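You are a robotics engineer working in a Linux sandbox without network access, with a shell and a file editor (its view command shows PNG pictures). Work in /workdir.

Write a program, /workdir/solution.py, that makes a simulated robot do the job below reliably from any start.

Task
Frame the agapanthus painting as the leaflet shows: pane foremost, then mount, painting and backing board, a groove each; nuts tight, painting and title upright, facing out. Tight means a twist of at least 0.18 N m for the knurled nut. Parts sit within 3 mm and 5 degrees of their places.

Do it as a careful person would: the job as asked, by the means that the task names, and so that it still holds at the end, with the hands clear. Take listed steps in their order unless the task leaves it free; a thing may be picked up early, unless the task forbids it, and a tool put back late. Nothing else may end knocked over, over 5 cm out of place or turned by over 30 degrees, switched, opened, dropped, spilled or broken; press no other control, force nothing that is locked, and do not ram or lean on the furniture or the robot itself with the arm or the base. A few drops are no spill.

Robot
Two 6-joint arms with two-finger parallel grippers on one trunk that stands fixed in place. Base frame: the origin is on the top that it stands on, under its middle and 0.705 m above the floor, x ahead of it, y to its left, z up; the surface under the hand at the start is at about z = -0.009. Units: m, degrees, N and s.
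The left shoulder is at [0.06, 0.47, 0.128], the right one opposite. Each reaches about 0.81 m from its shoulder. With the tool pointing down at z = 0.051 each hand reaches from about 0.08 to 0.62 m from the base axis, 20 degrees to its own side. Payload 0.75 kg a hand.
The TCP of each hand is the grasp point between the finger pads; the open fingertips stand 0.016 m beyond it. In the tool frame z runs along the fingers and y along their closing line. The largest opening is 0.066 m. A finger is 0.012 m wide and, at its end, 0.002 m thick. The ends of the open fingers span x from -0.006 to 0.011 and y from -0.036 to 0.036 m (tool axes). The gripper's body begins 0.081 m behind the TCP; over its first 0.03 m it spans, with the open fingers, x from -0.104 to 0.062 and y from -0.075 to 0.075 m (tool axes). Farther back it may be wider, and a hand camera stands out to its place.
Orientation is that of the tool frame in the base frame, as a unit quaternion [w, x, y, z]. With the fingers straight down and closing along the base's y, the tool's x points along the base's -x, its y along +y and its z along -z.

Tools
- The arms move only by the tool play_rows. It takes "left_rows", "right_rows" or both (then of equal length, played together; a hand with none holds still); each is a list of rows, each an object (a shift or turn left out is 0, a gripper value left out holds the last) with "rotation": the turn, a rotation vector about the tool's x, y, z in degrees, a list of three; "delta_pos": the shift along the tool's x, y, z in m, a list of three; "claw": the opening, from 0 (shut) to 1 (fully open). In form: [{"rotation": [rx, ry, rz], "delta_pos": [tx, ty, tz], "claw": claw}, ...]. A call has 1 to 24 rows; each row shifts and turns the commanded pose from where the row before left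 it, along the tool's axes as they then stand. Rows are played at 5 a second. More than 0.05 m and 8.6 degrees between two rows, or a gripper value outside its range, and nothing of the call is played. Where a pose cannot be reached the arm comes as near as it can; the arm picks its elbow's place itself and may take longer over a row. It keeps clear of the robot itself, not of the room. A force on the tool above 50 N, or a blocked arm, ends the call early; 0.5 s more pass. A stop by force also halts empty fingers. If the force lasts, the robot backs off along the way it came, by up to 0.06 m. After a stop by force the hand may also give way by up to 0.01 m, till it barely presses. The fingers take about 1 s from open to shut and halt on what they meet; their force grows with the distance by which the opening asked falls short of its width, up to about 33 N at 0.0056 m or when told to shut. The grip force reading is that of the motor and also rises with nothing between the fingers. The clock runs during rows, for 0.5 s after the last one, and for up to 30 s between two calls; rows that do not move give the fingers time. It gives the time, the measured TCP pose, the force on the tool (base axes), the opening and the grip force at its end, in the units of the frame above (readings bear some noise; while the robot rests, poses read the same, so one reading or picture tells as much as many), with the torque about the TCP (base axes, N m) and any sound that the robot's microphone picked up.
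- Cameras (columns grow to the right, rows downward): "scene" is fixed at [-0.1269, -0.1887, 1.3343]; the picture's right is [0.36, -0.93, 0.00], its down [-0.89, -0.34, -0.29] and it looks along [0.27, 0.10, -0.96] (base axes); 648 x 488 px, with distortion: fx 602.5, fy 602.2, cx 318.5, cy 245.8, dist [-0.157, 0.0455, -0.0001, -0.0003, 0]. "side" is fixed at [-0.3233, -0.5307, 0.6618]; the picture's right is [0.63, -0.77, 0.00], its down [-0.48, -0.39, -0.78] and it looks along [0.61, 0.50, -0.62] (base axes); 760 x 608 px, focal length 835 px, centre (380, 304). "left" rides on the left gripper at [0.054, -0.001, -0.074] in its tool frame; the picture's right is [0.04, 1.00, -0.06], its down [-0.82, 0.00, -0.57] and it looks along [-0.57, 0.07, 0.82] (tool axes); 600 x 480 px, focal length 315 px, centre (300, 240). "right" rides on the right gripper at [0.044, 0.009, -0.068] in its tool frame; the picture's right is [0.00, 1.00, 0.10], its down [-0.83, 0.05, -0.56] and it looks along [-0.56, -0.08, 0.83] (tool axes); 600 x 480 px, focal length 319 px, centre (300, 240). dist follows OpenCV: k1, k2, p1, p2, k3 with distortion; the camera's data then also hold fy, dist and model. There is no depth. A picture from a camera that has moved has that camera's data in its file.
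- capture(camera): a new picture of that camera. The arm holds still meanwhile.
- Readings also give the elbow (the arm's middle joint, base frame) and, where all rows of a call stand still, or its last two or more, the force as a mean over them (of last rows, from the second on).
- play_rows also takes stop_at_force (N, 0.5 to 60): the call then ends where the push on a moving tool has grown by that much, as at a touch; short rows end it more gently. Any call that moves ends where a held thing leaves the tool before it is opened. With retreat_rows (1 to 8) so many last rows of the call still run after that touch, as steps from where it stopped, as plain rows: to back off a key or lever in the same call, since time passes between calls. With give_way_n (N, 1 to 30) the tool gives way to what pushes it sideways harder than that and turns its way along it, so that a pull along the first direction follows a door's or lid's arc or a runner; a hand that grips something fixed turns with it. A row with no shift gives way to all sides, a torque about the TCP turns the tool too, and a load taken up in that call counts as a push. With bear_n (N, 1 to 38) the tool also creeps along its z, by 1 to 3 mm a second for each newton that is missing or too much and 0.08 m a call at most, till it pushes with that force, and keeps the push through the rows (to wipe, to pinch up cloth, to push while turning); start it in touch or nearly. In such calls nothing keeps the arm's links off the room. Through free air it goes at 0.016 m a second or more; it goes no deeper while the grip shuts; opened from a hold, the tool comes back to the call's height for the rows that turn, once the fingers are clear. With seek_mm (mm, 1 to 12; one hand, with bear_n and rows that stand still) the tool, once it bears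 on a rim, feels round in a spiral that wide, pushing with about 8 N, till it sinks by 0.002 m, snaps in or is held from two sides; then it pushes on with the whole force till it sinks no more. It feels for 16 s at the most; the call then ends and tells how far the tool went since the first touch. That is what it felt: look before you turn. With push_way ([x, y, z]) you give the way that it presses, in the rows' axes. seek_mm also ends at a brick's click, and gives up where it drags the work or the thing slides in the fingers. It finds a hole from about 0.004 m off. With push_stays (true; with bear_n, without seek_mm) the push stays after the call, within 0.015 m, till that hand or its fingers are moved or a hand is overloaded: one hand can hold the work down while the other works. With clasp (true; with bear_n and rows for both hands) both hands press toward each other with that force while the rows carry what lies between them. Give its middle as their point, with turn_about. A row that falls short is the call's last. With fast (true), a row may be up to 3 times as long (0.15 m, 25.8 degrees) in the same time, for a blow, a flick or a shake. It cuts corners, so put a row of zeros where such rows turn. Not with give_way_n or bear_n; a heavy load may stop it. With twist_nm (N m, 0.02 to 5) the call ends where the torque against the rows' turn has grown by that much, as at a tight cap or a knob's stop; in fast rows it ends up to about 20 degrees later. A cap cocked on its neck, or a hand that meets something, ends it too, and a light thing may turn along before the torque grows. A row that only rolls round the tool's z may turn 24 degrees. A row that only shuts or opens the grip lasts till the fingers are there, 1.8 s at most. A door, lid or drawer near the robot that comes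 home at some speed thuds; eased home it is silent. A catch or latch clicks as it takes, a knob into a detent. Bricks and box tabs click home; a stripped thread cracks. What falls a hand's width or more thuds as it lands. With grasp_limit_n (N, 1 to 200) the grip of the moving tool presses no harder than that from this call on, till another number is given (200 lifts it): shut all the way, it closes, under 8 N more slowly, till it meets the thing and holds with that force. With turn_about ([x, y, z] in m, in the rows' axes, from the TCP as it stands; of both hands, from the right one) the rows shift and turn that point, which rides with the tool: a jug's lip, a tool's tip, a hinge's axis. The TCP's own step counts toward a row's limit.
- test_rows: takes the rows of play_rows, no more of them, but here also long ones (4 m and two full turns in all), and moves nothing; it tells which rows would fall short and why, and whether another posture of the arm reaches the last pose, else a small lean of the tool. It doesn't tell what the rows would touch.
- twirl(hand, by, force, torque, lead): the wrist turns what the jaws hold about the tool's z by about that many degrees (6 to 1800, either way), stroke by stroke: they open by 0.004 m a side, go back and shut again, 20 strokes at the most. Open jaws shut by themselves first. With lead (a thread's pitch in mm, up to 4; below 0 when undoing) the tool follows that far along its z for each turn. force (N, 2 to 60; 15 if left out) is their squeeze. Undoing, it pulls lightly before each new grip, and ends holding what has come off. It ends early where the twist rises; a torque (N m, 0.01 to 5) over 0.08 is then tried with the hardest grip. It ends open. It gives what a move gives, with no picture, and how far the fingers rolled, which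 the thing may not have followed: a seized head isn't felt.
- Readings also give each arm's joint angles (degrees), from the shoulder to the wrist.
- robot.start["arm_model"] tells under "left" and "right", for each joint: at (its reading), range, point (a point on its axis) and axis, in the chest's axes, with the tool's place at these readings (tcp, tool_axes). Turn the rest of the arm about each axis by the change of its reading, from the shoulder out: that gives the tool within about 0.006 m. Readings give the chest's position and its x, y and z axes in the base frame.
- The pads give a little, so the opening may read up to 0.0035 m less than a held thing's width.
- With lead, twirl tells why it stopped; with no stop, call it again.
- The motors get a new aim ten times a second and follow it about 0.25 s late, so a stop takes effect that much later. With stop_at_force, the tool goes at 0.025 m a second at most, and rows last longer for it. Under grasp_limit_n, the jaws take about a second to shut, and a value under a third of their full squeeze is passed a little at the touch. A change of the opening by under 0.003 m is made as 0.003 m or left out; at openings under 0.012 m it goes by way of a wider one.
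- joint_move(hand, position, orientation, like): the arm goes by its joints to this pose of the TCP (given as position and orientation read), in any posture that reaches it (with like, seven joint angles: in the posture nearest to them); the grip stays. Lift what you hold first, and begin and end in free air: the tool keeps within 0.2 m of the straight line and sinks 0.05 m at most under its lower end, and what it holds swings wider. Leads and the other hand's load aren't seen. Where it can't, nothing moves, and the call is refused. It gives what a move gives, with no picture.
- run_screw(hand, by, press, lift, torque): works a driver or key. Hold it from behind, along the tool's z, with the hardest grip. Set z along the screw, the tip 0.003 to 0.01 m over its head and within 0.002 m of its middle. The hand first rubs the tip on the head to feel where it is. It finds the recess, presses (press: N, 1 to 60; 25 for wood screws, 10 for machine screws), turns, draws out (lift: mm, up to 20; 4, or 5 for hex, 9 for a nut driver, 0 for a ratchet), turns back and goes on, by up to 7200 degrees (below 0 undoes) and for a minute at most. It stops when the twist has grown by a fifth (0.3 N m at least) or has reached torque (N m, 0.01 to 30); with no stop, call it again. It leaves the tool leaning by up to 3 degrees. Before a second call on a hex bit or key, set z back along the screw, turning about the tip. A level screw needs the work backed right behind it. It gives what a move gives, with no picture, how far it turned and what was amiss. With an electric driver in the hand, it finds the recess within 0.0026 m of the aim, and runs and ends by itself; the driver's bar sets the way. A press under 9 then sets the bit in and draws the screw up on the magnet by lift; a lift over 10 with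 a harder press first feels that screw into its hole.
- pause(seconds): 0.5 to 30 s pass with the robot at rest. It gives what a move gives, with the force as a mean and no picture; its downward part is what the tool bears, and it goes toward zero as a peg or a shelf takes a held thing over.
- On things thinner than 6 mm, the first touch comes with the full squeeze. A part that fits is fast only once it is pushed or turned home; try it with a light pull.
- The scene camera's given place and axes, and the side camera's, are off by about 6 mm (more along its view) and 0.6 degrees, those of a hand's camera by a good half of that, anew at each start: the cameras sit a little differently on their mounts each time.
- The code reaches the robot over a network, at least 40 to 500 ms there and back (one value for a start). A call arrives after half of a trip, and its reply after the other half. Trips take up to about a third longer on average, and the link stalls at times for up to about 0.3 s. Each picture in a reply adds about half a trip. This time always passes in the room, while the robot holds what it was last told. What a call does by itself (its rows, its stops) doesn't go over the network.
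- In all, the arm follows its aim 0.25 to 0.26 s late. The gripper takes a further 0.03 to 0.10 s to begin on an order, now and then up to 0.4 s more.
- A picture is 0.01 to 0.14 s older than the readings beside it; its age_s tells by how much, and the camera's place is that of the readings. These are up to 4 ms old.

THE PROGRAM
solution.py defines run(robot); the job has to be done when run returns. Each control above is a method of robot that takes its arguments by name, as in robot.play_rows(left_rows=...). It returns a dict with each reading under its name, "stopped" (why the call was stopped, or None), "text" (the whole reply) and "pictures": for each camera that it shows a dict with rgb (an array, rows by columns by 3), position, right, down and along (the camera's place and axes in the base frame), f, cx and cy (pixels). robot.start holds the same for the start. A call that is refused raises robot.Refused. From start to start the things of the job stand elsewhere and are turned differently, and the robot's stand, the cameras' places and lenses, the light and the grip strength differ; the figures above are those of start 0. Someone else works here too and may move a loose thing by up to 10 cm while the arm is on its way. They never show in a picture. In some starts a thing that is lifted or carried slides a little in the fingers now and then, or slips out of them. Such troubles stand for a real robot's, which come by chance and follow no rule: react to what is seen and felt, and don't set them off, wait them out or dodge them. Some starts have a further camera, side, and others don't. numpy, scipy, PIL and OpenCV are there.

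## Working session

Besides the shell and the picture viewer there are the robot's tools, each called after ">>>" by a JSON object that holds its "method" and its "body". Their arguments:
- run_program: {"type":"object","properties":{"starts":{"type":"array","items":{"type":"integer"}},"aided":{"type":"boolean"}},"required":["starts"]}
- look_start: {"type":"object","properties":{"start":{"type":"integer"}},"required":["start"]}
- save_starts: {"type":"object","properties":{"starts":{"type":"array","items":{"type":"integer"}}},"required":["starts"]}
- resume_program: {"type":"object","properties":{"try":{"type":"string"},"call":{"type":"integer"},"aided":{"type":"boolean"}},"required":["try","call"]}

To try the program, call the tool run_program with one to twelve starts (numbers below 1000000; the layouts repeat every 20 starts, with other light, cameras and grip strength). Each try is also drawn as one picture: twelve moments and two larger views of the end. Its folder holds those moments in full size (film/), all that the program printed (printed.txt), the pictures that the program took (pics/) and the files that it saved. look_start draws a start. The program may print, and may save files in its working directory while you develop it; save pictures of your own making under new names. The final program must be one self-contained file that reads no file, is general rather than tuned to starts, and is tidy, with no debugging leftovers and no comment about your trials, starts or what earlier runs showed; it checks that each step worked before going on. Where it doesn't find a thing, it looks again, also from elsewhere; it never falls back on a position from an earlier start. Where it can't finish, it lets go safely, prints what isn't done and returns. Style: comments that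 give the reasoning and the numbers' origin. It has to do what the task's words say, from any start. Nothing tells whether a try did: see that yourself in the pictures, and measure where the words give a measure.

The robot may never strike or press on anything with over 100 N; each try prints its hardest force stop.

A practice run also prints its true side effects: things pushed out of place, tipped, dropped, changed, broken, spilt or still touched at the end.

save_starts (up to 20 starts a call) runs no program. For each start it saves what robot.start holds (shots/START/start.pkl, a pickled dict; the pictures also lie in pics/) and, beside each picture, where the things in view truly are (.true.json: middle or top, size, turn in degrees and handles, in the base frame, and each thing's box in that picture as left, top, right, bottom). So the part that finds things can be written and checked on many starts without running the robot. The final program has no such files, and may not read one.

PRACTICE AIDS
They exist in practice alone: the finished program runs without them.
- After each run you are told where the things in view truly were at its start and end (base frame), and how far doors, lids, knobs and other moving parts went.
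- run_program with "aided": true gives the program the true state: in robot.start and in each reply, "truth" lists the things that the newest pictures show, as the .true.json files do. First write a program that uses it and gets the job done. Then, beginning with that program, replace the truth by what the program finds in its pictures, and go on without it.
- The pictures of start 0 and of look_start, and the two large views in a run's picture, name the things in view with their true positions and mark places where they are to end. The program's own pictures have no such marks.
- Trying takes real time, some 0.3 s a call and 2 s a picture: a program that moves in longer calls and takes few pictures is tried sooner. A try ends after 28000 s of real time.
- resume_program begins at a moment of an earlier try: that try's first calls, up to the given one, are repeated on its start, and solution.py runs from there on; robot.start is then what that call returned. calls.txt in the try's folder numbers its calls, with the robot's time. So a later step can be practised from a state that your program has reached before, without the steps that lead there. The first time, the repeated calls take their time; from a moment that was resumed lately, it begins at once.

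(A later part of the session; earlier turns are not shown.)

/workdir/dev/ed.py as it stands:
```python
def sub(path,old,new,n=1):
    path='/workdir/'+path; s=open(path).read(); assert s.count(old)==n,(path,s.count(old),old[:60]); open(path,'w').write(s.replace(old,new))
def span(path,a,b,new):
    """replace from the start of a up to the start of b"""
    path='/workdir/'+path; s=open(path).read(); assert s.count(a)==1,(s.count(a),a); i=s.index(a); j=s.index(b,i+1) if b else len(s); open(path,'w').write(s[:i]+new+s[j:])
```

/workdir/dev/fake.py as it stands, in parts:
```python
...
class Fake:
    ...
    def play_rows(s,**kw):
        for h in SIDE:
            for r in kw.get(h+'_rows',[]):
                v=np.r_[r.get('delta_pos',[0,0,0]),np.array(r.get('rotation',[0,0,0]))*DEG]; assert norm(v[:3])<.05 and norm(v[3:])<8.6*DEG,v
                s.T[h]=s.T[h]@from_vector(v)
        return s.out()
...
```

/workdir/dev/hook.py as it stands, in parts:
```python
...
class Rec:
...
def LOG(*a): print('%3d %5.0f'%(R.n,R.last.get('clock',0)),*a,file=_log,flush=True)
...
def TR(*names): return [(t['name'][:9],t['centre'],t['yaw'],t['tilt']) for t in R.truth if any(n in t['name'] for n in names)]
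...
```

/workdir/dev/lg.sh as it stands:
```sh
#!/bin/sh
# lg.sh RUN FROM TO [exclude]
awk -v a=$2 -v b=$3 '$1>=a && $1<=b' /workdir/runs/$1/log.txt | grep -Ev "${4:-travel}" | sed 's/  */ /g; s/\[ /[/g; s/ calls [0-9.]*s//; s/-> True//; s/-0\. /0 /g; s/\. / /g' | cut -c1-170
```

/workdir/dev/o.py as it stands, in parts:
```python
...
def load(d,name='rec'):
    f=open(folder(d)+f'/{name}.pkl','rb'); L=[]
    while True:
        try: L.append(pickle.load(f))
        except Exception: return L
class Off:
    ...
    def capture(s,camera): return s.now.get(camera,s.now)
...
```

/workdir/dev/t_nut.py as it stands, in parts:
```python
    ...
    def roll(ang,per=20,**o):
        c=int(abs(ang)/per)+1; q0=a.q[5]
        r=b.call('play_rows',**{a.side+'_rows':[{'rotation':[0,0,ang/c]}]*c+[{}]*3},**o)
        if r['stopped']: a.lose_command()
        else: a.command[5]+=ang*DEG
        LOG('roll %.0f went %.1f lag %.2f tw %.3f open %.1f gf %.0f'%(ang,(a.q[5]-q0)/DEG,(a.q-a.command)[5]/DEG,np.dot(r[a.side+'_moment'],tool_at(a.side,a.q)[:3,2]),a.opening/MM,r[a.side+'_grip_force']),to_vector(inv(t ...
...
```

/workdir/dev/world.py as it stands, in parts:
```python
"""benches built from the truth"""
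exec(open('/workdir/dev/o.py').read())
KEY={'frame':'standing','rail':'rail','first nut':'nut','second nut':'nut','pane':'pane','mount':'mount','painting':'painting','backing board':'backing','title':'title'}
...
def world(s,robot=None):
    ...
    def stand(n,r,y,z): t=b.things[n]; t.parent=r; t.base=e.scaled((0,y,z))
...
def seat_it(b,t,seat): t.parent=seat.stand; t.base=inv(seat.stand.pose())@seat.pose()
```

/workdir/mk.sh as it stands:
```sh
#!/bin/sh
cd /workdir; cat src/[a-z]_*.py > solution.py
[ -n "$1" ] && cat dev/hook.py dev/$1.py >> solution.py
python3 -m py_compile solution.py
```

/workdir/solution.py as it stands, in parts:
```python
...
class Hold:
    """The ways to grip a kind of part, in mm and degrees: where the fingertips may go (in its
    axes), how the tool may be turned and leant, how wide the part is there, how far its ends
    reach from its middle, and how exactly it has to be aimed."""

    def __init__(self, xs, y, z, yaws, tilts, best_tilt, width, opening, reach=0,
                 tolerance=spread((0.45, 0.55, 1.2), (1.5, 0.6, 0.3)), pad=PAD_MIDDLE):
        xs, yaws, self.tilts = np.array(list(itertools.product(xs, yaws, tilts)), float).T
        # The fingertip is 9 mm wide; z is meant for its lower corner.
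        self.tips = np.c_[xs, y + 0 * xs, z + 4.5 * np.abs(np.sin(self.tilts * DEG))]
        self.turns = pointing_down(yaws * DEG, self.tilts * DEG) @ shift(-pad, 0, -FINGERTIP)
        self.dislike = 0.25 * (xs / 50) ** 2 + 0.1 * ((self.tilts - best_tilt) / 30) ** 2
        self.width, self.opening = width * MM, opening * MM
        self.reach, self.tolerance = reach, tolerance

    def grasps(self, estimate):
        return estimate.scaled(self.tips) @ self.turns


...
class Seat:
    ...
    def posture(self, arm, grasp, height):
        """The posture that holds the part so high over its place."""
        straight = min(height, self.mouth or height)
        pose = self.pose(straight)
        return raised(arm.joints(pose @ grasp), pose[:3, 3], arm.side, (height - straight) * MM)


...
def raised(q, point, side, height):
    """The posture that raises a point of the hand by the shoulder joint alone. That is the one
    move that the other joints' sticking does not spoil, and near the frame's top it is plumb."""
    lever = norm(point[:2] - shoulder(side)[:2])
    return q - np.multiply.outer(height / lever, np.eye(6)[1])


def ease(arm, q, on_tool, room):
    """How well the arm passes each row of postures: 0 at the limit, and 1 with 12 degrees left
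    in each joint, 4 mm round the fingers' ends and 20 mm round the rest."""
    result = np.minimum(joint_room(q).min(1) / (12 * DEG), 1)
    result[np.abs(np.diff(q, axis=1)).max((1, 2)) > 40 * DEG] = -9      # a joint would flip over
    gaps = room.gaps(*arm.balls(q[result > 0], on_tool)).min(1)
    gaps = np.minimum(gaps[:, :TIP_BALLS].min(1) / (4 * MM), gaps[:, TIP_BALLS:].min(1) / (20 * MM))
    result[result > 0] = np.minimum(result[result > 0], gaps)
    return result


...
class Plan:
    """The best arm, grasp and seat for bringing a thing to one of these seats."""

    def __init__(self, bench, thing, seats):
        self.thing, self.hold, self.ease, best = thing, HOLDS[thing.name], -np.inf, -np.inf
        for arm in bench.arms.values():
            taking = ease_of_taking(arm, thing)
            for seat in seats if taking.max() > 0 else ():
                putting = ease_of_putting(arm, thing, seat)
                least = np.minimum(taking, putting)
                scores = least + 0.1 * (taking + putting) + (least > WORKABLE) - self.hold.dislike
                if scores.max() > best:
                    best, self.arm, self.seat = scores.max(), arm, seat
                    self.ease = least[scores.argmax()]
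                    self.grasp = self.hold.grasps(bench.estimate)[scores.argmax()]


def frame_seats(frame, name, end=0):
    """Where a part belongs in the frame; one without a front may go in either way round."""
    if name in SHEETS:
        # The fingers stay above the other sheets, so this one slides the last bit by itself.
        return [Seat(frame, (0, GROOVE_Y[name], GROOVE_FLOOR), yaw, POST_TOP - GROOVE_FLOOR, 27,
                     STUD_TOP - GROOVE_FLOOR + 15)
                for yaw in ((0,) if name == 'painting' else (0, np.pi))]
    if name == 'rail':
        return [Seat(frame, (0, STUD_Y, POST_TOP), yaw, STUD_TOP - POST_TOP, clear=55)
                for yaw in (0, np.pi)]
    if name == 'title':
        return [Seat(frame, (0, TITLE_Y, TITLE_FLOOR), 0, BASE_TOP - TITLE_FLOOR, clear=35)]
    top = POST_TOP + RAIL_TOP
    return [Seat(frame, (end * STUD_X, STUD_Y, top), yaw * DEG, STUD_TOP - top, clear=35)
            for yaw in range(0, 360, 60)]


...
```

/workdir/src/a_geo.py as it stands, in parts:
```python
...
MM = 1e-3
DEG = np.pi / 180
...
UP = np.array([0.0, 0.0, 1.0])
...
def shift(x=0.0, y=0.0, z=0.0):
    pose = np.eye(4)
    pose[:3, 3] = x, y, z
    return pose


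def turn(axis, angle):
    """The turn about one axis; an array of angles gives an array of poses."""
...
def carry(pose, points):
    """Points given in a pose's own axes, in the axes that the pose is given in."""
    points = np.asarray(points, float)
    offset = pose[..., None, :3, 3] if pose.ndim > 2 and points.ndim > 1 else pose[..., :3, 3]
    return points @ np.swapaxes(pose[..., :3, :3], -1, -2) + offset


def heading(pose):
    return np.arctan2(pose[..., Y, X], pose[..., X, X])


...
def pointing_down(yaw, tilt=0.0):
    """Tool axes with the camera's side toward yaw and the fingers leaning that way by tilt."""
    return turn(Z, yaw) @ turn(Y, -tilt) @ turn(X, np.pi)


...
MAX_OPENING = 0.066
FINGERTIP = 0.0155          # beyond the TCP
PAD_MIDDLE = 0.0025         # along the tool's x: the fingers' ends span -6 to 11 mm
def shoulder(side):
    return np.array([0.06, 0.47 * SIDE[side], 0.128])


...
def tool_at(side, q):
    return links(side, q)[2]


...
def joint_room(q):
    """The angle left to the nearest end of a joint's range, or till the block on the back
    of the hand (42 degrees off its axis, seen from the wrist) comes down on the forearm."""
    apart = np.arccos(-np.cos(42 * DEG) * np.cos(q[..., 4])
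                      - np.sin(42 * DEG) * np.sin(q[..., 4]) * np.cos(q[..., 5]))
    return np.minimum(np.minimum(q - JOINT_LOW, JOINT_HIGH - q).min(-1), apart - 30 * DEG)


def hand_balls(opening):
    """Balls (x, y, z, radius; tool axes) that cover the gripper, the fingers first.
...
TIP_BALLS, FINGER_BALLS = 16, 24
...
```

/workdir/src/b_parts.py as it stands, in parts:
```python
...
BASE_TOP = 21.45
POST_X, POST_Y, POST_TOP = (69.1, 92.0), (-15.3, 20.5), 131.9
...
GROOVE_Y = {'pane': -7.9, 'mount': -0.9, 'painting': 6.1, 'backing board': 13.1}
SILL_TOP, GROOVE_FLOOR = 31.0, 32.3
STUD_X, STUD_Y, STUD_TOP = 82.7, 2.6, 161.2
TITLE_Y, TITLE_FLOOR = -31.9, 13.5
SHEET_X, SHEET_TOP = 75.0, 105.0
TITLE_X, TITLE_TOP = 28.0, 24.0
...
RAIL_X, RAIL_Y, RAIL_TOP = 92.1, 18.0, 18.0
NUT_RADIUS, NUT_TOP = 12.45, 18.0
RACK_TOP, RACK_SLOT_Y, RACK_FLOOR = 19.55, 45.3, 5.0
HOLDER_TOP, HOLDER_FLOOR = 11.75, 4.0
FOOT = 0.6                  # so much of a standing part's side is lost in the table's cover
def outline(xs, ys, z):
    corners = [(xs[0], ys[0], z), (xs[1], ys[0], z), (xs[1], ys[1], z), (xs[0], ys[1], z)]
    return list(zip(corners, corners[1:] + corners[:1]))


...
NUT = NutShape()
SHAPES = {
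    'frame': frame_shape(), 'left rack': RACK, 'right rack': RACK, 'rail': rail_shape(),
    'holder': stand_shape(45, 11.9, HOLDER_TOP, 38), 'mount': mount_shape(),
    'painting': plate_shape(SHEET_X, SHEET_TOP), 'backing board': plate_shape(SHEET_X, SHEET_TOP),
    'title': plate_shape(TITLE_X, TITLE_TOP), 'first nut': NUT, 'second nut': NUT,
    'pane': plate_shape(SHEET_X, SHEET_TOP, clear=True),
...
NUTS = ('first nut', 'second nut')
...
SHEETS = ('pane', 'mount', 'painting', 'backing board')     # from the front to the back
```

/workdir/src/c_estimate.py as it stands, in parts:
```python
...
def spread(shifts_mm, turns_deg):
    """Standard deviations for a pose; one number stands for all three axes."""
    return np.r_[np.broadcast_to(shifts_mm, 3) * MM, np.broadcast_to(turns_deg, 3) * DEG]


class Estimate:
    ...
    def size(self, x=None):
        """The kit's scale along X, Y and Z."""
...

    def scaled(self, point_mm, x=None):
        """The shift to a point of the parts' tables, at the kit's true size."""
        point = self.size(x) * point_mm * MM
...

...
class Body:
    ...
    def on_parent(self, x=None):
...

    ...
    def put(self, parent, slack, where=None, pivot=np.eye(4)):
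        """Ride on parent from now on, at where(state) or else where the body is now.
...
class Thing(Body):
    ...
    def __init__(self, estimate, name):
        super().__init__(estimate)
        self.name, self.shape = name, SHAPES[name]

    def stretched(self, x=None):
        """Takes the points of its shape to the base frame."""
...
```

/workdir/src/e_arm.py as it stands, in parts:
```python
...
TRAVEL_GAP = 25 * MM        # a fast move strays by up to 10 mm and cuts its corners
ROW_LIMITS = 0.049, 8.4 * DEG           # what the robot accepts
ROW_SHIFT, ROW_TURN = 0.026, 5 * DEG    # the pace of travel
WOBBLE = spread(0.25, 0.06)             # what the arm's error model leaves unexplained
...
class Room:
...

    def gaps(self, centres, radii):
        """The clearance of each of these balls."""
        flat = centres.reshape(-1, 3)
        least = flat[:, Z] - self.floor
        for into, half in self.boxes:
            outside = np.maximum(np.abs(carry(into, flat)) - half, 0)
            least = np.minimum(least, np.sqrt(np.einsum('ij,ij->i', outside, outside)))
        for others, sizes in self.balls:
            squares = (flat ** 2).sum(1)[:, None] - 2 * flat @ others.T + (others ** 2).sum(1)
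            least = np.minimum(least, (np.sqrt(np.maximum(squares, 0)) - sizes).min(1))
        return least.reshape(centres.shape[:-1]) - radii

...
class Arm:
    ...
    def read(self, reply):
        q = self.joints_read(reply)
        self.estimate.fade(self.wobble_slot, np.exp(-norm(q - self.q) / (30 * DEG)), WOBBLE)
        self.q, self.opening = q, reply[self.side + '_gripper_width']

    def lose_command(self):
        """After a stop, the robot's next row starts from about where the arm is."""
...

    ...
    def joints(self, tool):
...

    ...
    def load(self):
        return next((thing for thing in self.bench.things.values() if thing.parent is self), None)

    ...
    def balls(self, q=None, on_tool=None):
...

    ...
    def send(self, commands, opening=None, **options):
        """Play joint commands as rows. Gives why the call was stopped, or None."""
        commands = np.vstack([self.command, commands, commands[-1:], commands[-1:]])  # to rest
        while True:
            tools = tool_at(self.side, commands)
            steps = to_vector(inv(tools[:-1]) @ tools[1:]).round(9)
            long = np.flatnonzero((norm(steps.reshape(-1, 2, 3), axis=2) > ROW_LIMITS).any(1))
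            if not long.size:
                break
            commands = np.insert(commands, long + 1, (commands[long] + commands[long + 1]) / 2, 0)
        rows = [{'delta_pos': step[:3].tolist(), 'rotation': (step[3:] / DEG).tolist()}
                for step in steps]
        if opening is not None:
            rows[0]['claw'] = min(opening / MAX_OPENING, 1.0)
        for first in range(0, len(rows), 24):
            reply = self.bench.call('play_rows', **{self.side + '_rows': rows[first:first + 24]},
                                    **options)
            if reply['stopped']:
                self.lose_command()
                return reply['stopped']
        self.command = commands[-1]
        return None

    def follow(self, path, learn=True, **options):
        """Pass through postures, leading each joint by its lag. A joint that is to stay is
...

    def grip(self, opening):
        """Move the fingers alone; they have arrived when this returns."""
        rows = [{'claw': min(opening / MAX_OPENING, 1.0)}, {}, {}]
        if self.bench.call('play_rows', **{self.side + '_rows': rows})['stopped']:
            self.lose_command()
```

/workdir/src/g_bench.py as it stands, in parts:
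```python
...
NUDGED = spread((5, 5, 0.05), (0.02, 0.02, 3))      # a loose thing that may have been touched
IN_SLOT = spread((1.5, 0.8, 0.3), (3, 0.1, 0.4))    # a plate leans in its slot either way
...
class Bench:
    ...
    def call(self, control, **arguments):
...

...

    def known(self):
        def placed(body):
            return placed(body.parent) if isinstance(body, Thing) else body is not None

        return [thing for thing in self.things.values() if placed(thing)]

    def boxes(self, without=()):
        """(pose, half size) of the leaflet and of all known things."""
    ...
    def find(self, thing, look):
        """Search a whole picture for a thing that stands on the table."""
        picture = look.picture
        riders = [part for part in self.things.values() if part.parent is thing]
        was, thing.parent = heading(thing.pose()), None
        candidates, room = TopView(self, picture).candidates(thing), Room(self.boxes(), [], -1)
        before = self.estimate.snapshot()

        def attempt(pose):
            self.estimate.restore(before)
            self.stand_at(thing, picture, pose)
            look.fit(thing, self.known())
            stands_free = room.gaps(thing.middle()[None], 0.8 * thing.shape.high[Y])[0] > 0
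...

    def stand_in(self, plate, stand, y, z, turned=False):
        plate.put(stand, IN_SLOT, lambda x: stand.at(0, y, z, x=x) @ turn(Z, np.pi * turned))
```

```bash
cd /workdir && dev/lg.sh 021_start34 22 200 'travel|look'
```

```text
 22 572 nod -8 [0 -0.3 -4.7 0 -0.3 -4.7]
 24 572 ends [-0.1 -0.3 -4.9 -0.1 -0.3 -4.9] doubt 0.36 inhand [0.4 -0.2 0.8 0.1 0.7 -0.3]
 24 572 [('standing ', [0.276, 0.073, 0.069], -89.0, 0), ('knurled n', [0.28, -0.004, 0.144], 110.0, 0)]
 27 580 [('standing ', [0.276, 0.073, 0.069], -89.0, 0), ('knurled n', [0.28, -0.004, 0.144], 110.0, 0)] [0 -0.3 4.7]
 29 585 roll -195 went -194.5 lag 0.17 tw -0.010 open 39.7 gf 0 [1.1 0.5 18.2]
 32 589 settle l [0.1 -0.3 0.2 0 -0.2 -0.2]  (3)
 34 596 roll 300 went 300.0 lag -0.21 tw -0.055 open 21.1 gf 6 [0.2 -1.1 25.7]
 35 596 [('standing ', [0.276, 0.073, 0.069], -89.0, 0), ('knurled n', [0.28, -0.004, 0.143], 170.0, 0)] [-0.3 0 3.9]
 37 603 roll -300 went -299.2 lag 0.50 tw 0.014 open 40.3 gf 0 [0.2 -0.5 27 ]
 39 605 settle l [-0.4 0 0.9 0.1 -0.6 -0.4]  (2)
 41 612 roll 300 went 299.5 lag -0.06 tw -0.041 open 22.6 gf 9 [0.4 -0.3 20 ]
 42 612 [('standing ', [0.276, 0.073, 0.069], -89.0, 0), ('knurled n', [0.28, -0.004, 0.142], -130.0, 0)] [-0.3 0.1 3.3]
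 44 618 roll -300 went -299.5 lag 0.24 tw -0.001 open 39.4 gf 0 [0.1 -0.4 18.2]
 50 626 settle l [0.3 0.4 0.4 0 -0.2 0.6]  (6)
 52 632 roll 299 went 298.7 lag -0.34 tw -0.039 open 22.3 gf 8 [0.1 -0.4 25 ]
 53 632 [('standing ', [0.276, 0.073, 0.069], -89.0, 0), ('knurled n', [0.28, -0.004, 0.142], -65.0, 0)] [-0.3 0.2 2.5]
 55 639 roll -300 went -299.9 lag -0.03 tw 0.000 open 40.3 gf 0 [0 -0.3 26.2]
 57 641 settle l [0.4 -0.5 0.1 0.4 -0.1 -0.7]  (2)
 59 648 roll 301 went 300.4 lag -0.05 tw -0.032 open 21.1 gf 6 [0.1 -0.5 18.5]
 60 648 [('standing ', [0.276, 0.073, 0.069], -89.0, 0), ('knurled n', [0.28, -0.004, 0.141], -8.0, 0)] [-0.4 0.2 1.9]
 62 655 roll -300 went -299.4 lag 0.37 tw 0.011 open 40.3 gf 0 [-0.2 -0.5 17.2]
 67 661 settle l [-0.2 0 -0.1 0.4 -0.2 0 ]  (5)
 69 668 roll 300 went 299.6 lag 0.01 tw -0.038 open 22.6 gf 9 [0 -0.4 22.2]
 70 668 [('standing ', [0.276, 0.072, 0.069], -89.0, 0), ('knurled n', [0.279, -0.004, 0.14], 52.0, 0)] [-0.5 0.3 1.3]
 72 675 roll -300 went -300.1 lag 0.19 tw 0.039 open 39.7 gf 0 [0.2 -0.5 22.2]
 76 680 settle l [0.1 -0.1 0.7 0.3 -0.4 0.3]  (4)
 78 689 roll 300 went 299.6 lag -0.14 tw -0.010 open 22.3 gf 8 [-0.5 -2.4 20.7]
 79 689 [('standing ', [0.275, 0.072, 0.069], -89.0, 0), ('knurled n', [0.279, -0.004, 0.14], 115.0, 0)] [-0.6 0.4 0.4]
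 81 696 roll -300 went -299.4 lag 0.42 tw 0.037 open 40.3 gf 0 [-1.4 0 21.9]
 83 698 settle l [0.1 0.1 -0.3 0.3 -0.3 0.1]  (2)
 85 703 STOP play_rows stopped in row 9 (left hand): the torque grew by the amount asked; the commanded pose is now the measured one
 85 703 roll 299 went 133.1 lag 0.00 tw 0.051 open 22.6 gf 7 [-0.2 -0.1 20.1]
 86 703 [('standing ', [0.276, 0.072, 0.069], -89.0, 0), ('knurled n', [0.279, -0.004, 0.139], -15.0, 0)] [-0.5 0.6 0.4]
 87 705 roll 0 went -1.1 lag -1.12 tw -0.021 open 22.3 gf 6 [-0.3 -0.1 20.2]
 88 707 roll 10 went 9.0 lag -2.09 tw -0.183 open 22.6 gf 7 [-1.4 -1.2 20.4]
 89 708 roll 10 went 10.6 lag -1.48 tw -0.094 open 22.6 gf 7 [-1.6 -0.9 20.3]
 91 711 roll 1 went 0.1 lag -1.83 tw -0.105 open 22.0 gf 30 [-1.6 -0.9 20.3]
 92 712 roll 1 went 0.9 lag -1.61 tw -0.113 open 21.7 gf 31 [-1.8 -0.9 20.3]
 93 714 roll 1 went 0.5 lag -1.77 tw -0.142 open 21.7 gf 31 [-1.8 -0.8 20.3]
 94 715 roll 1 went 0.6 lag -1.87 tw -0.112 open 21.7 gf 30 [-1.9 -0.8 20.3]
 95 716 roll 1 went 1.2 lag -1.42 tw -0.069 open 21.7 gf 30 [-2.2 -0.6 20.4]
 96 718 roll 1 went 0.3 lag -1.85 tw -0.152 open 21.7 gf 29 [-2.1 -0.5 20.4]
 97 719 roll 1 went 0.7 lag -1.82 tw -0.172 open 21.7 gf 29 [-2.2 -0.5 20.4]
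 98 721 roll 1 went 0.7 lag -1.81 tw -0.152 open 21.4 gf 29 [-2.1 -0.4 20.4]
 99 721 [('standing ', [0.275, 0.072, 0.069], -89.0, 0), ('knurled n', [0.279, -0.004, 0.139], -16.0, 0)] [-0.5 0.3 0.1]
100 723 roll 5 went 4.7 lag -2.08 tw -0.121 open 21.1 gf 28 [-2.5 -0.1 20.4]
101 723 [('standing ', [0.275, 0.072, 0.069], -89.0, 0), ('knurled n', [0.279, -0.004, 0.139], -16.0, 0)] [-0.4 0.2 0 ]
```

```bash
cd /workdir && tail -2 runs/021_start34/calls.txt; head -3 runs/021_start34/calls.txt; OMP_NUM_THREADS=1 python3 - <<'E'
exec(open('dev/o.py').read())
L=load('021_start34'); print([t for t in L[101][2]['truth'] if 'nut' in t['name']][0]); print(L[100][2].keys()); print(L[100][2]['text'][-300:])
E
cat > dev/t_x.py <<'E'

def run(robot):
    global R
    R=Rec(robot)
    def rows(rs,**o):
        r=R.play_rows(left_rows=rs,**o); z=Rotation.from_quat(np.roll(r['left_orientation'],-1)).as_matrix()[:,2]; R.capture(camera='left')
        LOG(len(rs),rs[0],o,'q5 %.1f tw %.3f open %.1f gf %.0f'%(-r['left_joint angles'][6],np.dot(r['left_moment'],z),r['left_gripper_width']/MM,r['left_grip_force']),np.array(r['left_position'])/MM,[t[2] for t in TR('nut','standing')[:2]],r.get('sound',''))
    ro=lambda a:{'rotation':[0,0,a]}
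    for i in range(6): rows([ro(1)]*2)
    rows([{}]*5)
    rows([ro(1)]*24,twist_nm=.2); rows([{}]*5)
    rows([ro(1)]*24,twist_nm=.3); rows([{}]*5)
    rows([ro(1)]*24,twist_nm=.4); rows([{}]*5)
E
./mk.sh t_x
```

```text
355 722.9 s play_rows
356 723.0 s capture
1 0.8 s joint_move
2 6.3 s play_rows
3 8.3 s play_rows
{'name': 'knurled nut', 'centre': [0.279, -0.004, 0.139], 'size': [0.023, 0.023, 0.016], 'yaw': -16.0, 'tilt': 0, 'foot_top_z': [0.131, 0.147]}
dict_keys(['stopped', 'text', 'clock', 'left_position', 'left_orientation', 'left_ft_force', 'left_mean force', 'left_moment', 'left_gripper_width', 'left_grip_force', 'left_joint angles', 'left_elbow', 'right_position', 'right_orientation', 'right_ft_force', 'right_mean force', 'right_moment', 'right_gripper_width', 'right_grip_force', 'right_joint angles', 'right_elbow', "left joints allow a turn about the tool's z of", 'chest position', 'chest axes', 'truth', 'pictures'])
: 0.066
right_grip_force: 0.0
right_joint angles: [-25.4, -31.7, 0.0, 104.5, 0.3, 94.8, -0.4]
right_elbow: [-0.037, -0.4241, 0.414]
left joints allow a turn about the tool's z of: [160.0, -180.0]
chest position: [0.0002, 0.0001, 0.1278]
chest axes: [[1.0, 0.0, 0.0], [0.0, 1.0, 0.0], [0.0, 0.0, 1.0]]
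```

>>> {"method": "resume_program", "body": {"try": "021_start34", "call": 356, "aided": true}}

```text
start 34: the program ran to its end; ended at 750 s after 26 calls; force stops 0; side effects: frame nut0 is still touched; picture: runs/022_start34/film.png
truly, at the start (base frame, m): standing frame middle [0.276, 0.073, 0.069], turned -89.0 degrees; acrylic pane middle [0.226, 0.274, 0.048], turned -88.0 degrees; blue window mount middle [0.242, -0.155, 0.048], turned -88.0 degrees; agapanthus painting middle [0.314, 0.277, 0.048], turned -88.0 degrees; backing board middle [0.325, -0.152, 0.048], turned -88.0 degrees; top rail middle [0.113, 0.247, 0.005], turned 115.0 degrees; title plate middle [0.181, -0.157, 0.011], turned -88.0 degrees; knurled nut middle [0.183, -0.057, 0.005], turned -166.0 degrees; knurled nut middle [0.371, -0.087, 0.005], turned -15.0 degrees; framing leaflet middle [0.547, 0.074, 0.126], turned -90.0 degrees
truly, at the end (base frame, m): standing frame middle [0.275, 0.072, 0.069], turned -90.0 degrees; acrylic pane middle [0.268, 0.072, 0.073], turned -90.0 degrees; blue window mount middle [0.275, 0.072, 0.073], turned -90.0 degrees; agapanthus painting middle [0.281, 0.072, 0.073], turned -90.0 degrees; top rail middle [0.278, 0.072, 0.123], turned 91.0 degrees; title plate middle [0.181, -0.157, 0.011], turned -88.0 degrees; knurled nut middle [0.278, -0.004, 0.139], turned -25.0 degrees; knurled nut middle [0.371, -0.087, 0.005], turned -15.0 degrees; framing leaflet middle [0.547, 0.074, 0.126], turned -90.0 degrees
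```

```bash
cd /workdir && dev/lg.sh 022_start34 0 200 | sed "s/{'rotation': \[0, 0, //"
```

```text
 2 724 2 1]} {} q5 14.9 tw -0.153 open 21.1 gf 27 [276.3 -3.3 152.7] [-89.0, -16.0] 
 4 725 2 1]} {} q5 16.9 tw -0.132 open 20.8 gf 27 [276.4 -3.5 152.7] [-89.0, -16.0] 
 6 727 2 1]} {} q5 18.6 tw -0.241 open 20.8 gf 27 [276.3 -3.2 152.7] [-89.0, -16.0] 
 8 728 2 1]} {} q5 20.5 tw -0.288 open 20.8 gf 27 [276.3 -3.4 152.7] [-89.0, -16.0] 
 10 729 2 1]} {} q5 22.1 tw -0.321 open 20.8 gf 27 [276.2 -3.4 152.7] [-89.0, -17.0] 
 12 730 2 1]} {} q5 24.5 tw -0.339 open 20.8 gf 27 [276.1 -3.2 152.8] [-89.0, -17.0] 
 14 732 5 {} {} q5 24.9 tw -0.236 open 20.8 gf 27 [276.1 -3.2 152.8] [-89.0, -18.0] 
 15 738 STOP play_rows stopped in row 14 (left hand): the torque grew by the amount asked; the commanded pose is now the measured one
 16 738 24 1]} {'twist_nm': 0.2} q5 37.1 tw 0.015 open 21.1 gf 28 [276.2 -3.1 152.8] [-89.0, -23.0] 
 18 740 5 {} {} q5 37.1 tw -0.021 open 21.1 gf 28 [276.2 -3.1 152.8] [-89.0, -23.0] 
 19 741 STOP play_rows stopped in row 4 (left hand): the torque grew by the amount asked; the commanded pose is now the measured one
 20 741 24 1]} {'twist_nm': 0.3} q5 37.7 tw 0.090 open 21.1 gf 28 [276.2 -3 152.8] [-89.0, -24.0] 
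 22 743 5 {} {} q5 37.6 tw 0.044 open 21.1 gf 28 [276.2 -3 152.8] [-89.0, -24.0] 
 23 748 STOP play_rows stopped in row 15 (left hand): the torque grew by the amount asked; the commanded pose is now the measured one
 24 748 24 1]} {'twist_nm': 0.4} q5 49.3 tw 0.066 open 21.4 gf 28 [277.4 -1.5 152.8] [-90.0, -25.0] 
 26 750 5 {} {} q5 49.2 tw 0.042 open 21.4 gf 29 [277.4 -1.5 152.8] [-90.0, -25.0] 
```

```bash
cd /workdir
python3 - <<'E'
import sys; sys.path.insert(0,'dev')
from ed import *
A='src/e_arm.py'
sub(A,"""        self.q, self.opening = q, reply[self.side + '_gripper_width']
""","""        self.q, self.opening = q, reply[self.side + '_gripper_width']
        self.twist = -tool_at(self.side, q)[:3, Z] @ reply[self.side + '_moment']
""")
sub(A,"""            long = np.flatnonzero((norm(steps.reshape(-1, 2, 3), axis=2) > ROW_LIMITS).any(1))
""","""            turns = np.where(steps[:, :5].any(1), TURN_LIMIT, ROLL_LIMIT)
            long = np.flatnonzero((norm(steps[:, :3], axis=1) > SHIFT_LIMIT)
                                  | (norm(steps[:, 3:], axis=1) > turns))
""")
sub(A,"ROW_LIMITS = 0.049, 8.4 * DEG           # what the robot accepts\n","SHIFT_LIMIT, TURN_LIMIT, ROLL_LIMIT = 0.049, 8.4 * DEG, 23 * DEG    # just inside a row's limits\n")
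span(A,"    def grip(self, opening):",None,'''    def roll(self, angle, **options):
        """Turn the last joint alone to this angle."""
        path = np.tile(self.q, (2 + int(abs(angle - self.q[5]) / (20 * DEG)), 1))
        path[:, 5] = np.linspace(self.q[5], angle, len(path))
        return self.follow(path, learn=False, **options)

    def grip(self, opening, force=200):
        """Move the fingers alone; they have arrived when this returns."""
        rows = {self.side + '_rows': [{'claw': min(opening / MAX_OPENING, 1.0)}, {}, {}]}
        if self.bench.call('play_rows', grasp_limit_n=force, **rows)['stopped']:
            self.lose_command()

    def holds(self, width):
        """Whether the fingers stand as on a thing so wide; the pads give, so they read less."""
        width = width * self.estimate.size()[X]
        return max(width - 5 * MM, 0.9 * MM) < self.opening < width + 2.5 * MM
''')
sub('src/b_parts.py',"NUT_RADIUS, NUT_TOP = 12.45, 18.0\n","NUT_RADIUS, NUT_TOP = 12.45, 18.0\nLEAD_IN = 5.4               # so far a nut slips over its stud before the thread begins\n")
sub('src/c_estimate.py',"        self.name, self.shape = name, SHAPES[name]\n","        self.name, self.shape = name, SHAPES[name]\n        self.home = None        # the seat where it can be put back\n")
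G='src/g_bench.py'
span(G,"    def stand_in(",None,'''    def stand_in(self, plate, stand, y, z):
        plate.home = Seat(stand, (0, y, z), mouth=stand.shape.high[Z] / MM - z, slack=IN_SLOT)
        plate.home.receive(plate)
''')
sub(G,"        riders = [part for part in self.things.values() if part.parent is thing]\n","        riders = self.riders(thing)\n")
sub(G,"    def known(self):","""    def riders(self, body):
        return [thing for thing in self.things.values() if thing.parent is body]

    def known(self):""")
sub(A,"next((thing for thing in self.bench.things.values() if thing.parent is self), None)","next(iter(self.bench.riders(self)), None)")
E
cat > src/i_plan.py <<'E'


# ------------------------------------------------------------------------------- planning

LIFT = 45                   # mm: parts are taken from straight above, and lifted so far
NUT_LIFT = 24               # mm: that brings the fingertips over a nut on its stud
WORKABLE, EASY = 0.25, 0.55     # see ease()
SEATED = spread((0.6, 0.4, 2.5), 0.4)   # the play of a part in the frame


class Hold:
    """The ways to grip a kind of part, in mm and degrees: where the fingertips may go (in its
    axes), how the tool may be turned and leant, how wide the part is there, how far its ends
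    reach from its middle, and how exactly it has to be aimed."""

    def __init__(self, xs, y, z, yaws, tilts, best_tilt, width, opening, reach=0,
                 tolerance=spread((0.45, 0.55, 1.2), (1.5, 0.6, 0.3)), pad=PAD_MIDDLE):
        xs, yaws, tilts = np.array(list(itertools.product(xs, yaws, tilts)), float).T
        # The fingertip is 9 mm wide; z is meant for its lower corner.
        self.tips = np.c_[xs, y + 0 * xs, z + 4.5 * np.abs(np.sin(tilts * DEG))]
        self.turns = pointing_down(yaws * DEG, tilts * DEG) @ shift(-pad, 0, -FINGERTIP)
        self.width, self.opening = width * MM, opening * MM
        self.best_tilt, self.reach, self.tolerance = best_tilt, reach, tolerance

    def dislike(self, grasps):
        """Off its middle a part turns in the fingers more easily."""
        xs, tilts = carry(grasps, FINGERTIP * UP)[:, X] / MM, np.arcsin(grasps[:, Z, X]) / DEG
        return 0.25 * (xs / 50) ** 2 + 0.1 * ((tilts - self.best_tilt) / 30) ** 2


# Leant by 35 degrees, the hand's camera looks straight down.
SHEET_HOLD = Hold(range(-45, 46, 15), 0, SHEET_TOP - 24, (0, 180), range(-30, 66, 6), 30,
                  width=3, opening=26, reach=SHEET_X)
NUT_HOLD = Hold([0], 0, 4, range(0, 360, 20), (0, 15, 30, 42, 54), 0, width=2 * NUT_RADIUS,
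                opening=46, tolerance=spread((0.5, 0.5, 1.2), (1.5, 1.5, 20)), pad=0)
HOLDS = {
    **dict.fromkeys(SHEETS, SHEET_HOLD), **dict.fromkeys(NUTS, NUT_HOLD),
    'rail': Hold(range(-45, 46, 15), 0, 4, (0, 180), range(-30, 61, 6), 30,
                 width=2 * RAIL_Y, opening=56, reach=STUD_X),
    # Across its faces the gripper's body would meet the frame, so the title is held by its ends.
    'title': Hold([0], 0, 11.5, (90, 270), range(-60, 61, 3), 39, width=2 * TITLE_X, opening=66,
                  reach=TITLE_X, tolerance=spread((0.5, 0.4, 1.2), (1.5, 1, 0.5))),
    # Dragged by a post's top the frame would tip, so it is held low on a post, from outside.
    'frame': Hold((-72, 72), STUD_Y, 42, (0, 180), range(45, 81, 7), 65,
                  width=POST_Y[1] - POST_Y[0], opening=60),
}


class Seat:
    """A place for a part: a point (mm) of its stand, and a pose from there. Heights above it,
    in mm: where the part enters (0 on the table), is let go, and is clear to be carried."""

    def __init__(self, stand, point=(0, 0, 0), turned=np.eye(4), mouth=0.0, let_go=0.0,
                 clear=LIFT, slack=SEATED):
        self.stand, self.point, self.turned = stand, np.array(point, float), turned
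        self.mouth, self.let_go, self.clear, self.slack = mouth, let_go, clear, slack

    def pose(self, height=0.0, x=None):
        offset = self.stand.estimate.scaled(self.point + height * UP, x)
        return self.stand.pose(x) @ offset @ self.turned

    def posture(self, arm, grasp, height):
        """The posture that holds the part so high over its place."""
        straight = min(height, self.mouth or height)
        pose = self.pose(straight)
        return raised(arm.joints(pose @ grasp), pose[:3, 3], arm.side, (height - straight) * MM)

    def receive(self, thing):
        """Take it that the thing has been let go here."""
        thing.put(self.stand, self.slack, lambda x: self.pose(0, x))

    def miss(self, thing):
        """How far the thing's corners are from their places; a nut may be turned any way."""
        corners = np.array(list(itertools.product(*zip(thing.shape.low, thing.shape.high))))
        corners[:, :2] *= thing.shape is not NUT
        return norm(carry(thing.pose(), corners) - carry(self.pose(), corners), axis=1).max()


def frame_seats(frame, name, end=0):
    """Where a part belongs in the frame; one without a front may go in either way round."""
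    either_way = turn(Z, np.array([0, np.pi]))
    if name in SHEETS:
        # The fingers stay above the other sheets, so this one slides the last bit by itself.
        return [Seat(frame, (0, GROOVE_Y[name], GROOVE_FLOOR), turned, POST_TOP - GROOVE_FLOOR, 27,
                     STUD_TOP - GROOVE_FLOOR + 15)
                for turned in either_way[:1 if name == 'painting' else 2]]
    if name == 'rail':
        return [Seat(frame, (0, STUD_Y, POST_TOP), turned, STUD_TOP - POST_TOP, clear=55)
                for turned in either_way]
    if name == 'title':
        return [Seat(frame, (0, TITLE_Y, TITLE_FLOOR), mouth=BASE_TOP - TITLE_FLOOR, clear=35,
                     slack=spread((0.6, 0.4, 1.5), (3, 0.4, 0.4)))]
    return [Seat(frame, (end * STUD_X, STUD_Y, STUD_TOP - LEAD_IN), turned, LEAD_IN, clear=30)
            for turned in turn(Z, np.arange(0, 360, 40) * DEG)]


def table_seat(bench, pose):
    return Seat(bench.table, turned=shift(*pose[:2, 3]) @ turn(Z, heading(pose)), slack=NUDGED)


def upright(pose):
    return shift(*pose[:3, 3]) @ turn(Z, heading(pose))


def raised(q, point, side, height):
    """The posture that raises a point of the hand by the shoulder joint alone. That is the one
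    move that the other joints' sticking does not spoil, and near the frame's top it is plumb."""
    lever = norm(point[:2] - shoulder(side)[:2])
    return q - np.multiply.outer(height / lever, np.eye(6)[1])


def grasps_of(thing):
    """The tool's poses, in the thing's axes, that there are to choose from."""
    if isinstance(thing.parent, Arm):
        return inv(thing.on_parent())[None]
    return thing.estimate.scaled(HOLDS[thing.name].tips) @ HOLDS[thing.name].turns


def ease(arm, q, opening, room):
    """How well the arm passes each row of postures: 0 at the limit, and 1 with 12 degrees left
    in each joint, 4 mm round the fingers' ends and 20 mm round the rest."""
    result = np.minimum(joint_room(q).min(1) / (12 * DEG), 1)
    result[np.abs(np.diff(q, axis=1)).max((1, 2)) > 40 * DEG] = -9      # a joint would flip over
    gaps = room.gaps(*arm.balls(q[result > 0], hand_balls(opening))).min(1)
    gaps = np.minimum(gaps[:, :TIP_BALLS].min(1) / (4 * MM), gaps[:, TIP_BALLS:].min(1) / (20 * MM))
    result[result > 0] = np.minimum(result[result > 0], gaps)
    return result


def ease_of_taking(bench, thing, pose=None, lift=LIFT):
    """For each arm and grasp, the ease of taking the thing where it is, or at another pose."""
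    if pose is None and isinstance(thing.parent, Arm):
        return np.array([[1.0 if arm is thing.parent else -9] for arm in bench.arms.values()])
    pose = upright(thing.pose() if pose is None else pose)
    poses = np.array([shift(z=share * lift * MM) @ pose for share in (0, 0.5, 1)])
    tools, room = poses @ grasps_of(thing)[:, None], bench.room(without=[thing])
    return np.array([ease(arm, arm.joints(tools), HOLDS[thing.name].opening, room)
                     for arm in bench.arms.values()])


def ease_of_putting(bench, thing, seats):
    """For each seat, arm and grasp, the ease of putting the thing there."""
    grasps, room = grasps_of(thing), bench.room(without=[thing])

    def postures(seat, arm):
        heights = seat.let_go, (seat.let_go + seat.mouth) / 2, seat.mouth, seat.clear
        return np.stack([seat.posture(arm, grasps, height) for height in heights], 1)

    return np.array([[ease(arm, postures(seat, arm), HOLDS[thing.name].opening, room)
                      for arm in bench.arms.values()] for seat in seats])


def ease_of_screwing(bench, nut, seat):
    """For each arm and grasp; the hand has to stand plumb to roll the nut round."""
    plumb = grasps_of(nut)[:, Z, Z] < -0.999
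    return np.where(plumb, ease_of_taking(bench, nut, seat.pose(), NUT_LIFT), -9)


class Plan:
    """The best arm, grasp and seat for bringing a thing to one of these seats."""

    def __init__(self, bench, thing, seats):
        self.thing, self.hold, grasps = thing, HOLDS[thing.name], grasps_of(thing)
        taking, putting = ease_of_taking(bench, thing), ease_of_putting(bench, thing, seats)
        least = np.minimum(taking, putting)
        scores = least + 0.1 * (taking + putting) + (least > WORKABLE) - self.hold.dislike(grasps)
        seat, arm, grasp = best = np.unravel_index(scores.argmax(), scores.shape)
        self.seat, self.arm, self.grasp = seats[seat], list(bench.arms.values())[arm], grasps[grasp]
        self.ease = least[best]


def footprint_gaps(room, thing, poses):
    """The clearance round a thing's lowest part, if it stood at each of these poses."""
    low, high = thing.shape.boxes[0] * thing.estimate.size()
    rim = np.array(outline(*np.c_[low, high][:2], 8 * MM))
    points = np.linspace(rim[:, 0], rim[:, 1], 14).reshape(-1, 3)
    return room.gaps(carry(poses, points), 0, floor=False).min(-1)


def relay_plan(bench, thing, seats):
    """The plan that sets a thing down where a hand can take it anew for its seat, or None."""
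    random, room = np.random.default_rng(0), bench.room(without=[thing])
    taking, putting = ease_of_taking(bench, thing), ease_of_putting(bench, thing, seats).max(0)
    spots = [table_seat(bench, shift(x, y) @ turn(Z, yaw))
             for x, y, yaw in random.uniform((0.08, -0.36, -np.pi), (0.5, 0.36, np.pi), (900, 3))]
    best, best_ease = None, WORKABLE
    for spot in spots:
        if best_ease < 0.8 and footprint_gaps(room, thing, spot.pose()) > 25 * MM:
            there = ease_of_taking(bench, thing, spot.pose())
            least = min(np.minimum(taking, there).max(), np.minimum(there, putting).max())
            if least > best_ease:
                best, best_ease = spot, least
    return best and Plan(bench, thing, [best])


def outlook(bench, thing, seats, least=-np.inf):
    """How easily the thing can be fitted where the frame stands, if that is above least.
    A sheet keeps its grasp all the way; the other parts may be set down and taken anew."""
    result = ease_of_screwing(bench, thing, seats[0]).max() if thing.shape is NUT else 1
    if result > least and thing.parent is not bench.frame:
        taking, putting = ease_of_taking(bench, thing), ease_of_putting(bench, thing, seats[:2])
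        if thing.name not in SHEETS:
            taking = taking.max()
        result = min(result, np.minimum(taking, putting).max())
    return result


def drag_tools(poses, grasps):
    """The tool's poses for each grasp: coming on, dragging the frame through poses, going off."""
    tools, off = poses @ grasps[..., None, :, :], shift(z=-LIFT * MM)
    return np.concatenate([tools[..., :1, :, :] @ off, tools, tools[..., -1:, :, :] @ off], -3)


def drag_plan(bench, thing, seats):
    """The arm, the grasp and the poses for the shortest drag of the frame after which the thing
    is easy to fit, or else for the one that helps most. None if none helps."""
    frame, random = bench.frame, np.random.default_rng(0)
    start, base, grasps = upright(frame.pose()), frame.base, grasps_of(frame)
    grasps = grasps[grasps[:, X, Z] * grasps[:, X, 3] < 0]      # those from outside
    room = bench.room(without=[frame] + bench.riders(frame))
    # A turn counts by how far it moves the frame's ends.
    moves = random.normal(size=(1500, 3))
    moves *= np.linspace(0.015, 0.2, len(moves))[:, None] / norm(moves, axis=1, keepdims=True)
    shares, first_gap = np.linspace(0, 1, 9), footprint_gaps(room, frame, start)
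    best, best_outlook = None, outlook(bench, thing, seats) + 0.1
    for x, y, arc in moves:
        poses = np.array([shift(share * x, share * y) @ start @ turn(Z, share * arc / 0.11)
                          for share in shares])
        wanted = np.minimum(first_gap - MM + 15 * MM * shares, 15 * MM)
        if (footprint_gaps(room, frame, poses) < wanted).any():
            continue
        eases = np.array([ease(arm, arm.joints(drag_tools(poses, grasps)), HOLDS['frame'].opening,
                               room) for arm in bench.arms.values()])
        if eases.max() < WORKABLE + 0.15:
            continue
        frame.base = inv(bench.table.pose()) @ poses[-1] @ inv(start) @ bench.table.pose() @ base
        after, frame.base = outlook(bench, thing, seats, best_outlook), base
        if after > best_outlook:
            arm, grasp = np.unravel_index(eases.argmax(), eases.shape)
            best, best_outlook = (list(bench.arms.values())[arm], grasps[grasp], poses), after + 0.03
            if after > EASY + 0.15:
                break
    return best
E
python3 - <<'E'
import sys; sys.path.insert(0,'/workdir/dev')
from ed import *
sub('src/e_arm.py',"    def gaps(self, centres, radii):","    def gaps(self, centres, radii, floor=True):")
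sub('src/e_arm.py',"        least = flat[:, Z] - self.floor\n","        least = flat[:, Z] - (self.floor if floor else -1)\n")
E
cat > /tmp/t.py <<'E'
exec(open('/workdir/dev/world.py').read())
def P(T): return '(%.0f %.0f %.0f)'%(T[0,3]/MM,T[1,3]/MM,heading(T)/DEG)
def one(s):
    b=world(s); out=['%2d %s'%(s,P(b.frame.pose()))]; t0=time.process_time()
    def do(n,end=0):
        t=b.things[n]; seats=frame_seats(b.frame,n,end)
        for i in range(3):
            o=outlook(b,t,seats)
            if o>=(EASY if i==0 else WORKABLE+.1): break
            d=drag_plan(b,t,seats)
            if not d: out.append('NODRAG%.1f'%o); break
            b.frame.base=inv(b.table.pose())@d[2][-1]; out.append('DRAG%.1f%s%s'%(o,d[0].side[0],P(d[2][-1])))
        p=Plan(b,t,seats)
        if p.ease<WORKABLE and n not in SHEETS:
            r=relay_plan(b,t,seats)
            if r: seat_it(b,t,r.seat); out.append('RELAY%s%.1f%s'%(r.arm.side[0],r.ease,P(t.pose()))); p=Plan(b,t,seats)
        out.append('%s:%s%.1f%s'%(n[:3],p.arm.side[0],p.ease,'!!!' if p.ease<WORKABLE else '')); seat_it(b,t,p.seat)
    for n in SHEETS+('rail',): do(n)
    ends=max(((1,-1),(-1,1)),key=lambda es:sum(np.clip(Plan(b,b.things[n],frame_seats(b.frame,n,e)).ease,0,1) for n,e in zip(NUTS,es)))
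    for n,e in zip(NUTS,ends): do(n,e)
    do('title'); return ' '.join(out)+' %.0fs'%(time.process_time()-t0)
import multiprocessing as mp
for l in mp.Pool(2).imap(one,[int(a) for a in sys.argv[1:]] or range(20)): print(l,flush=True)
E
OMP_NUM_THREADS=1 python3 /tmp/t.py
```

```text
 0 (329 5 -89) pan:l1.0 mou:r1.0 pai:l0.8 bac:r0.8 rai:r1.0 NODRAG0.5 fir:r0.5 sec:r1.0 tit:r0.9 23s
 1 (402 23 -90) pan:l1.0 mou:r1.0 pai:l0.9 bac:r0.9 rai:l1.0 fir:l1.0 DRAG-1.1l(366 25 -100) sec:r1.0 tit:r1.0 3s
 2 (404 57 -72) pan:l1.0 mou:l0.8 pai:l0.7 DRAG0.5l(404 44 -82) bac:r0.7 rai:l1.0 DRAG-1.5l(367 46 -93) fir:r1.0 sec:l1.0 tit:r0.8 2s
 3 (285 52 -122) pan:l1.0 mou:r1.0 pai:l0.8 bac:l0.7 rai:l1.0 fir:l1.0 sec:r1.0 RELAYr0.9(124 93 154) tit:l0.8 2s
 4 (452 135 -78) pan:l1.0 mou:l1.0 pai:l0.8 DRAG-0.3l(305 145 -107) bac:l0.7 rai:l1.0 fir:l1.0 sec:r1.0 RELAYr0.9(124 93 154) tit:l0.8 9s
 5 (301 18 83) pan:r1.0 mou:r1.0 pai:l0.7 bac:l0.7 rai:l0.9 fir:l1.0 NODRAG0.3 sec:r0.3 NODRAG0.2 tit:r-0.0!!! 6s
 6 (189 148 -180) pan:l1.0 mou:l1.0 pai:l0.7 bac:l0.6 rai:l1.0 fir:l1.0 sec:r1.0 RELAYr0.9(383 18 -68) tit:l0.8 5s
 7 (367 34 66) pan:l1.0 mou:r1.0 pai:l0.7 bac:r0.7 rai:l0.9 fir:l0.6 sec:r1.0 DRAG-0.0l(334 46 37) tit:r0.6 2s
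 8 (311 -55 110) pan:r1.0 mou:r1.0 pai:l0.7 bac:r0.7 rai:r0.9 fir:r1.0 sec:r1.0 DRAG-0.1r(234 -75 116) RELAYr0.9(434 -357 60) tit:r0.8 7s
 9 (351 26 -96) pan:l1.0 mou:r1.0 pai:l0.8 bac:r0.8 rai:l1.0 fir:l1.0 sec:r1.0 tit:r0.9 1s
10 (386 -2 -104) pan:l1.0 mou:r1.0 pai:l0.9 bac:r0.9 rai:r1.0 DRAG0.5l(389 -5 -96) fir:l1.0 sec:r1.0 tit:r1.0 1s
11 (420 30 -85) pan:r1.0 mou:r1.0 pai:l0.9 bac:l0.9 rai:l1.0 fir:l1.0 DRAG-1.6l(381 31 -98) sec:r1.0 tit:r0.9 2s
12 (342 33 -92) pan:l1.0 mou:l1.0 pai:l0.7 bac:r0.7 rai:l0.9 fir:r1.0 sec:l1.0 tit:r0.7 2s
13 (389 49 63) pan:l1.0 mou:r1.0 pai:l0.7 bac:r0.7 rai:l0.9 fir:l1.0 sec:r1.0 NODRAG-0.5 tit:r-1.5!!! 6s
14 (276 73 -89) pan:l1.0 mou:r1.0 pai:l0.7 bac:r0.7 rai:l0.9 fir:l1.0 sec:r1.0 tit:r0.7 2s
15 (389 117 -112) pan:l1.0 mou:l1.0 pai:l0.7 bac:l0.7 rai:l1.0 fir:l1.0 sec:l1.0 RELAYr0.9(132 123 53) tit:l0.8 5s
16 (329 43 -93) pan:l1.0 mou:l1.0 pai:l0.7 bac:r0.7 rai:l0.9 NODRAG-0.1 fir:l-0.1!!! sec:l1.0 tit:r0.7 6s
17 (172 185 -106) pan:l1.0 mou:l1.0 pai:l0.7 bac:l0.6 rai:l0.9 fir:l1.0 sec:l1.0 RELAYr0.8(289 21 103) tit:l0.7 6s
18 (423 111 -107) pan:l1.0 mou:l0.9 pai:l0.7 bac:r0.6 rai:l0.9 DRAG-1.2l(390 96 -123) fir:l1.0 sec:l1.0 RELAYr0.9(124 93 154) tit:l0.4 7s
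19 (411 86 -121) pan:l1.0 mou:l1.0 pai:l0.8 bac:r0.7 rai:l1.0 NODRAG-1.3 fir:l1.0 sec:l1.0 RELAYr0.9(124 93 154) tit:l0.6 7s
```

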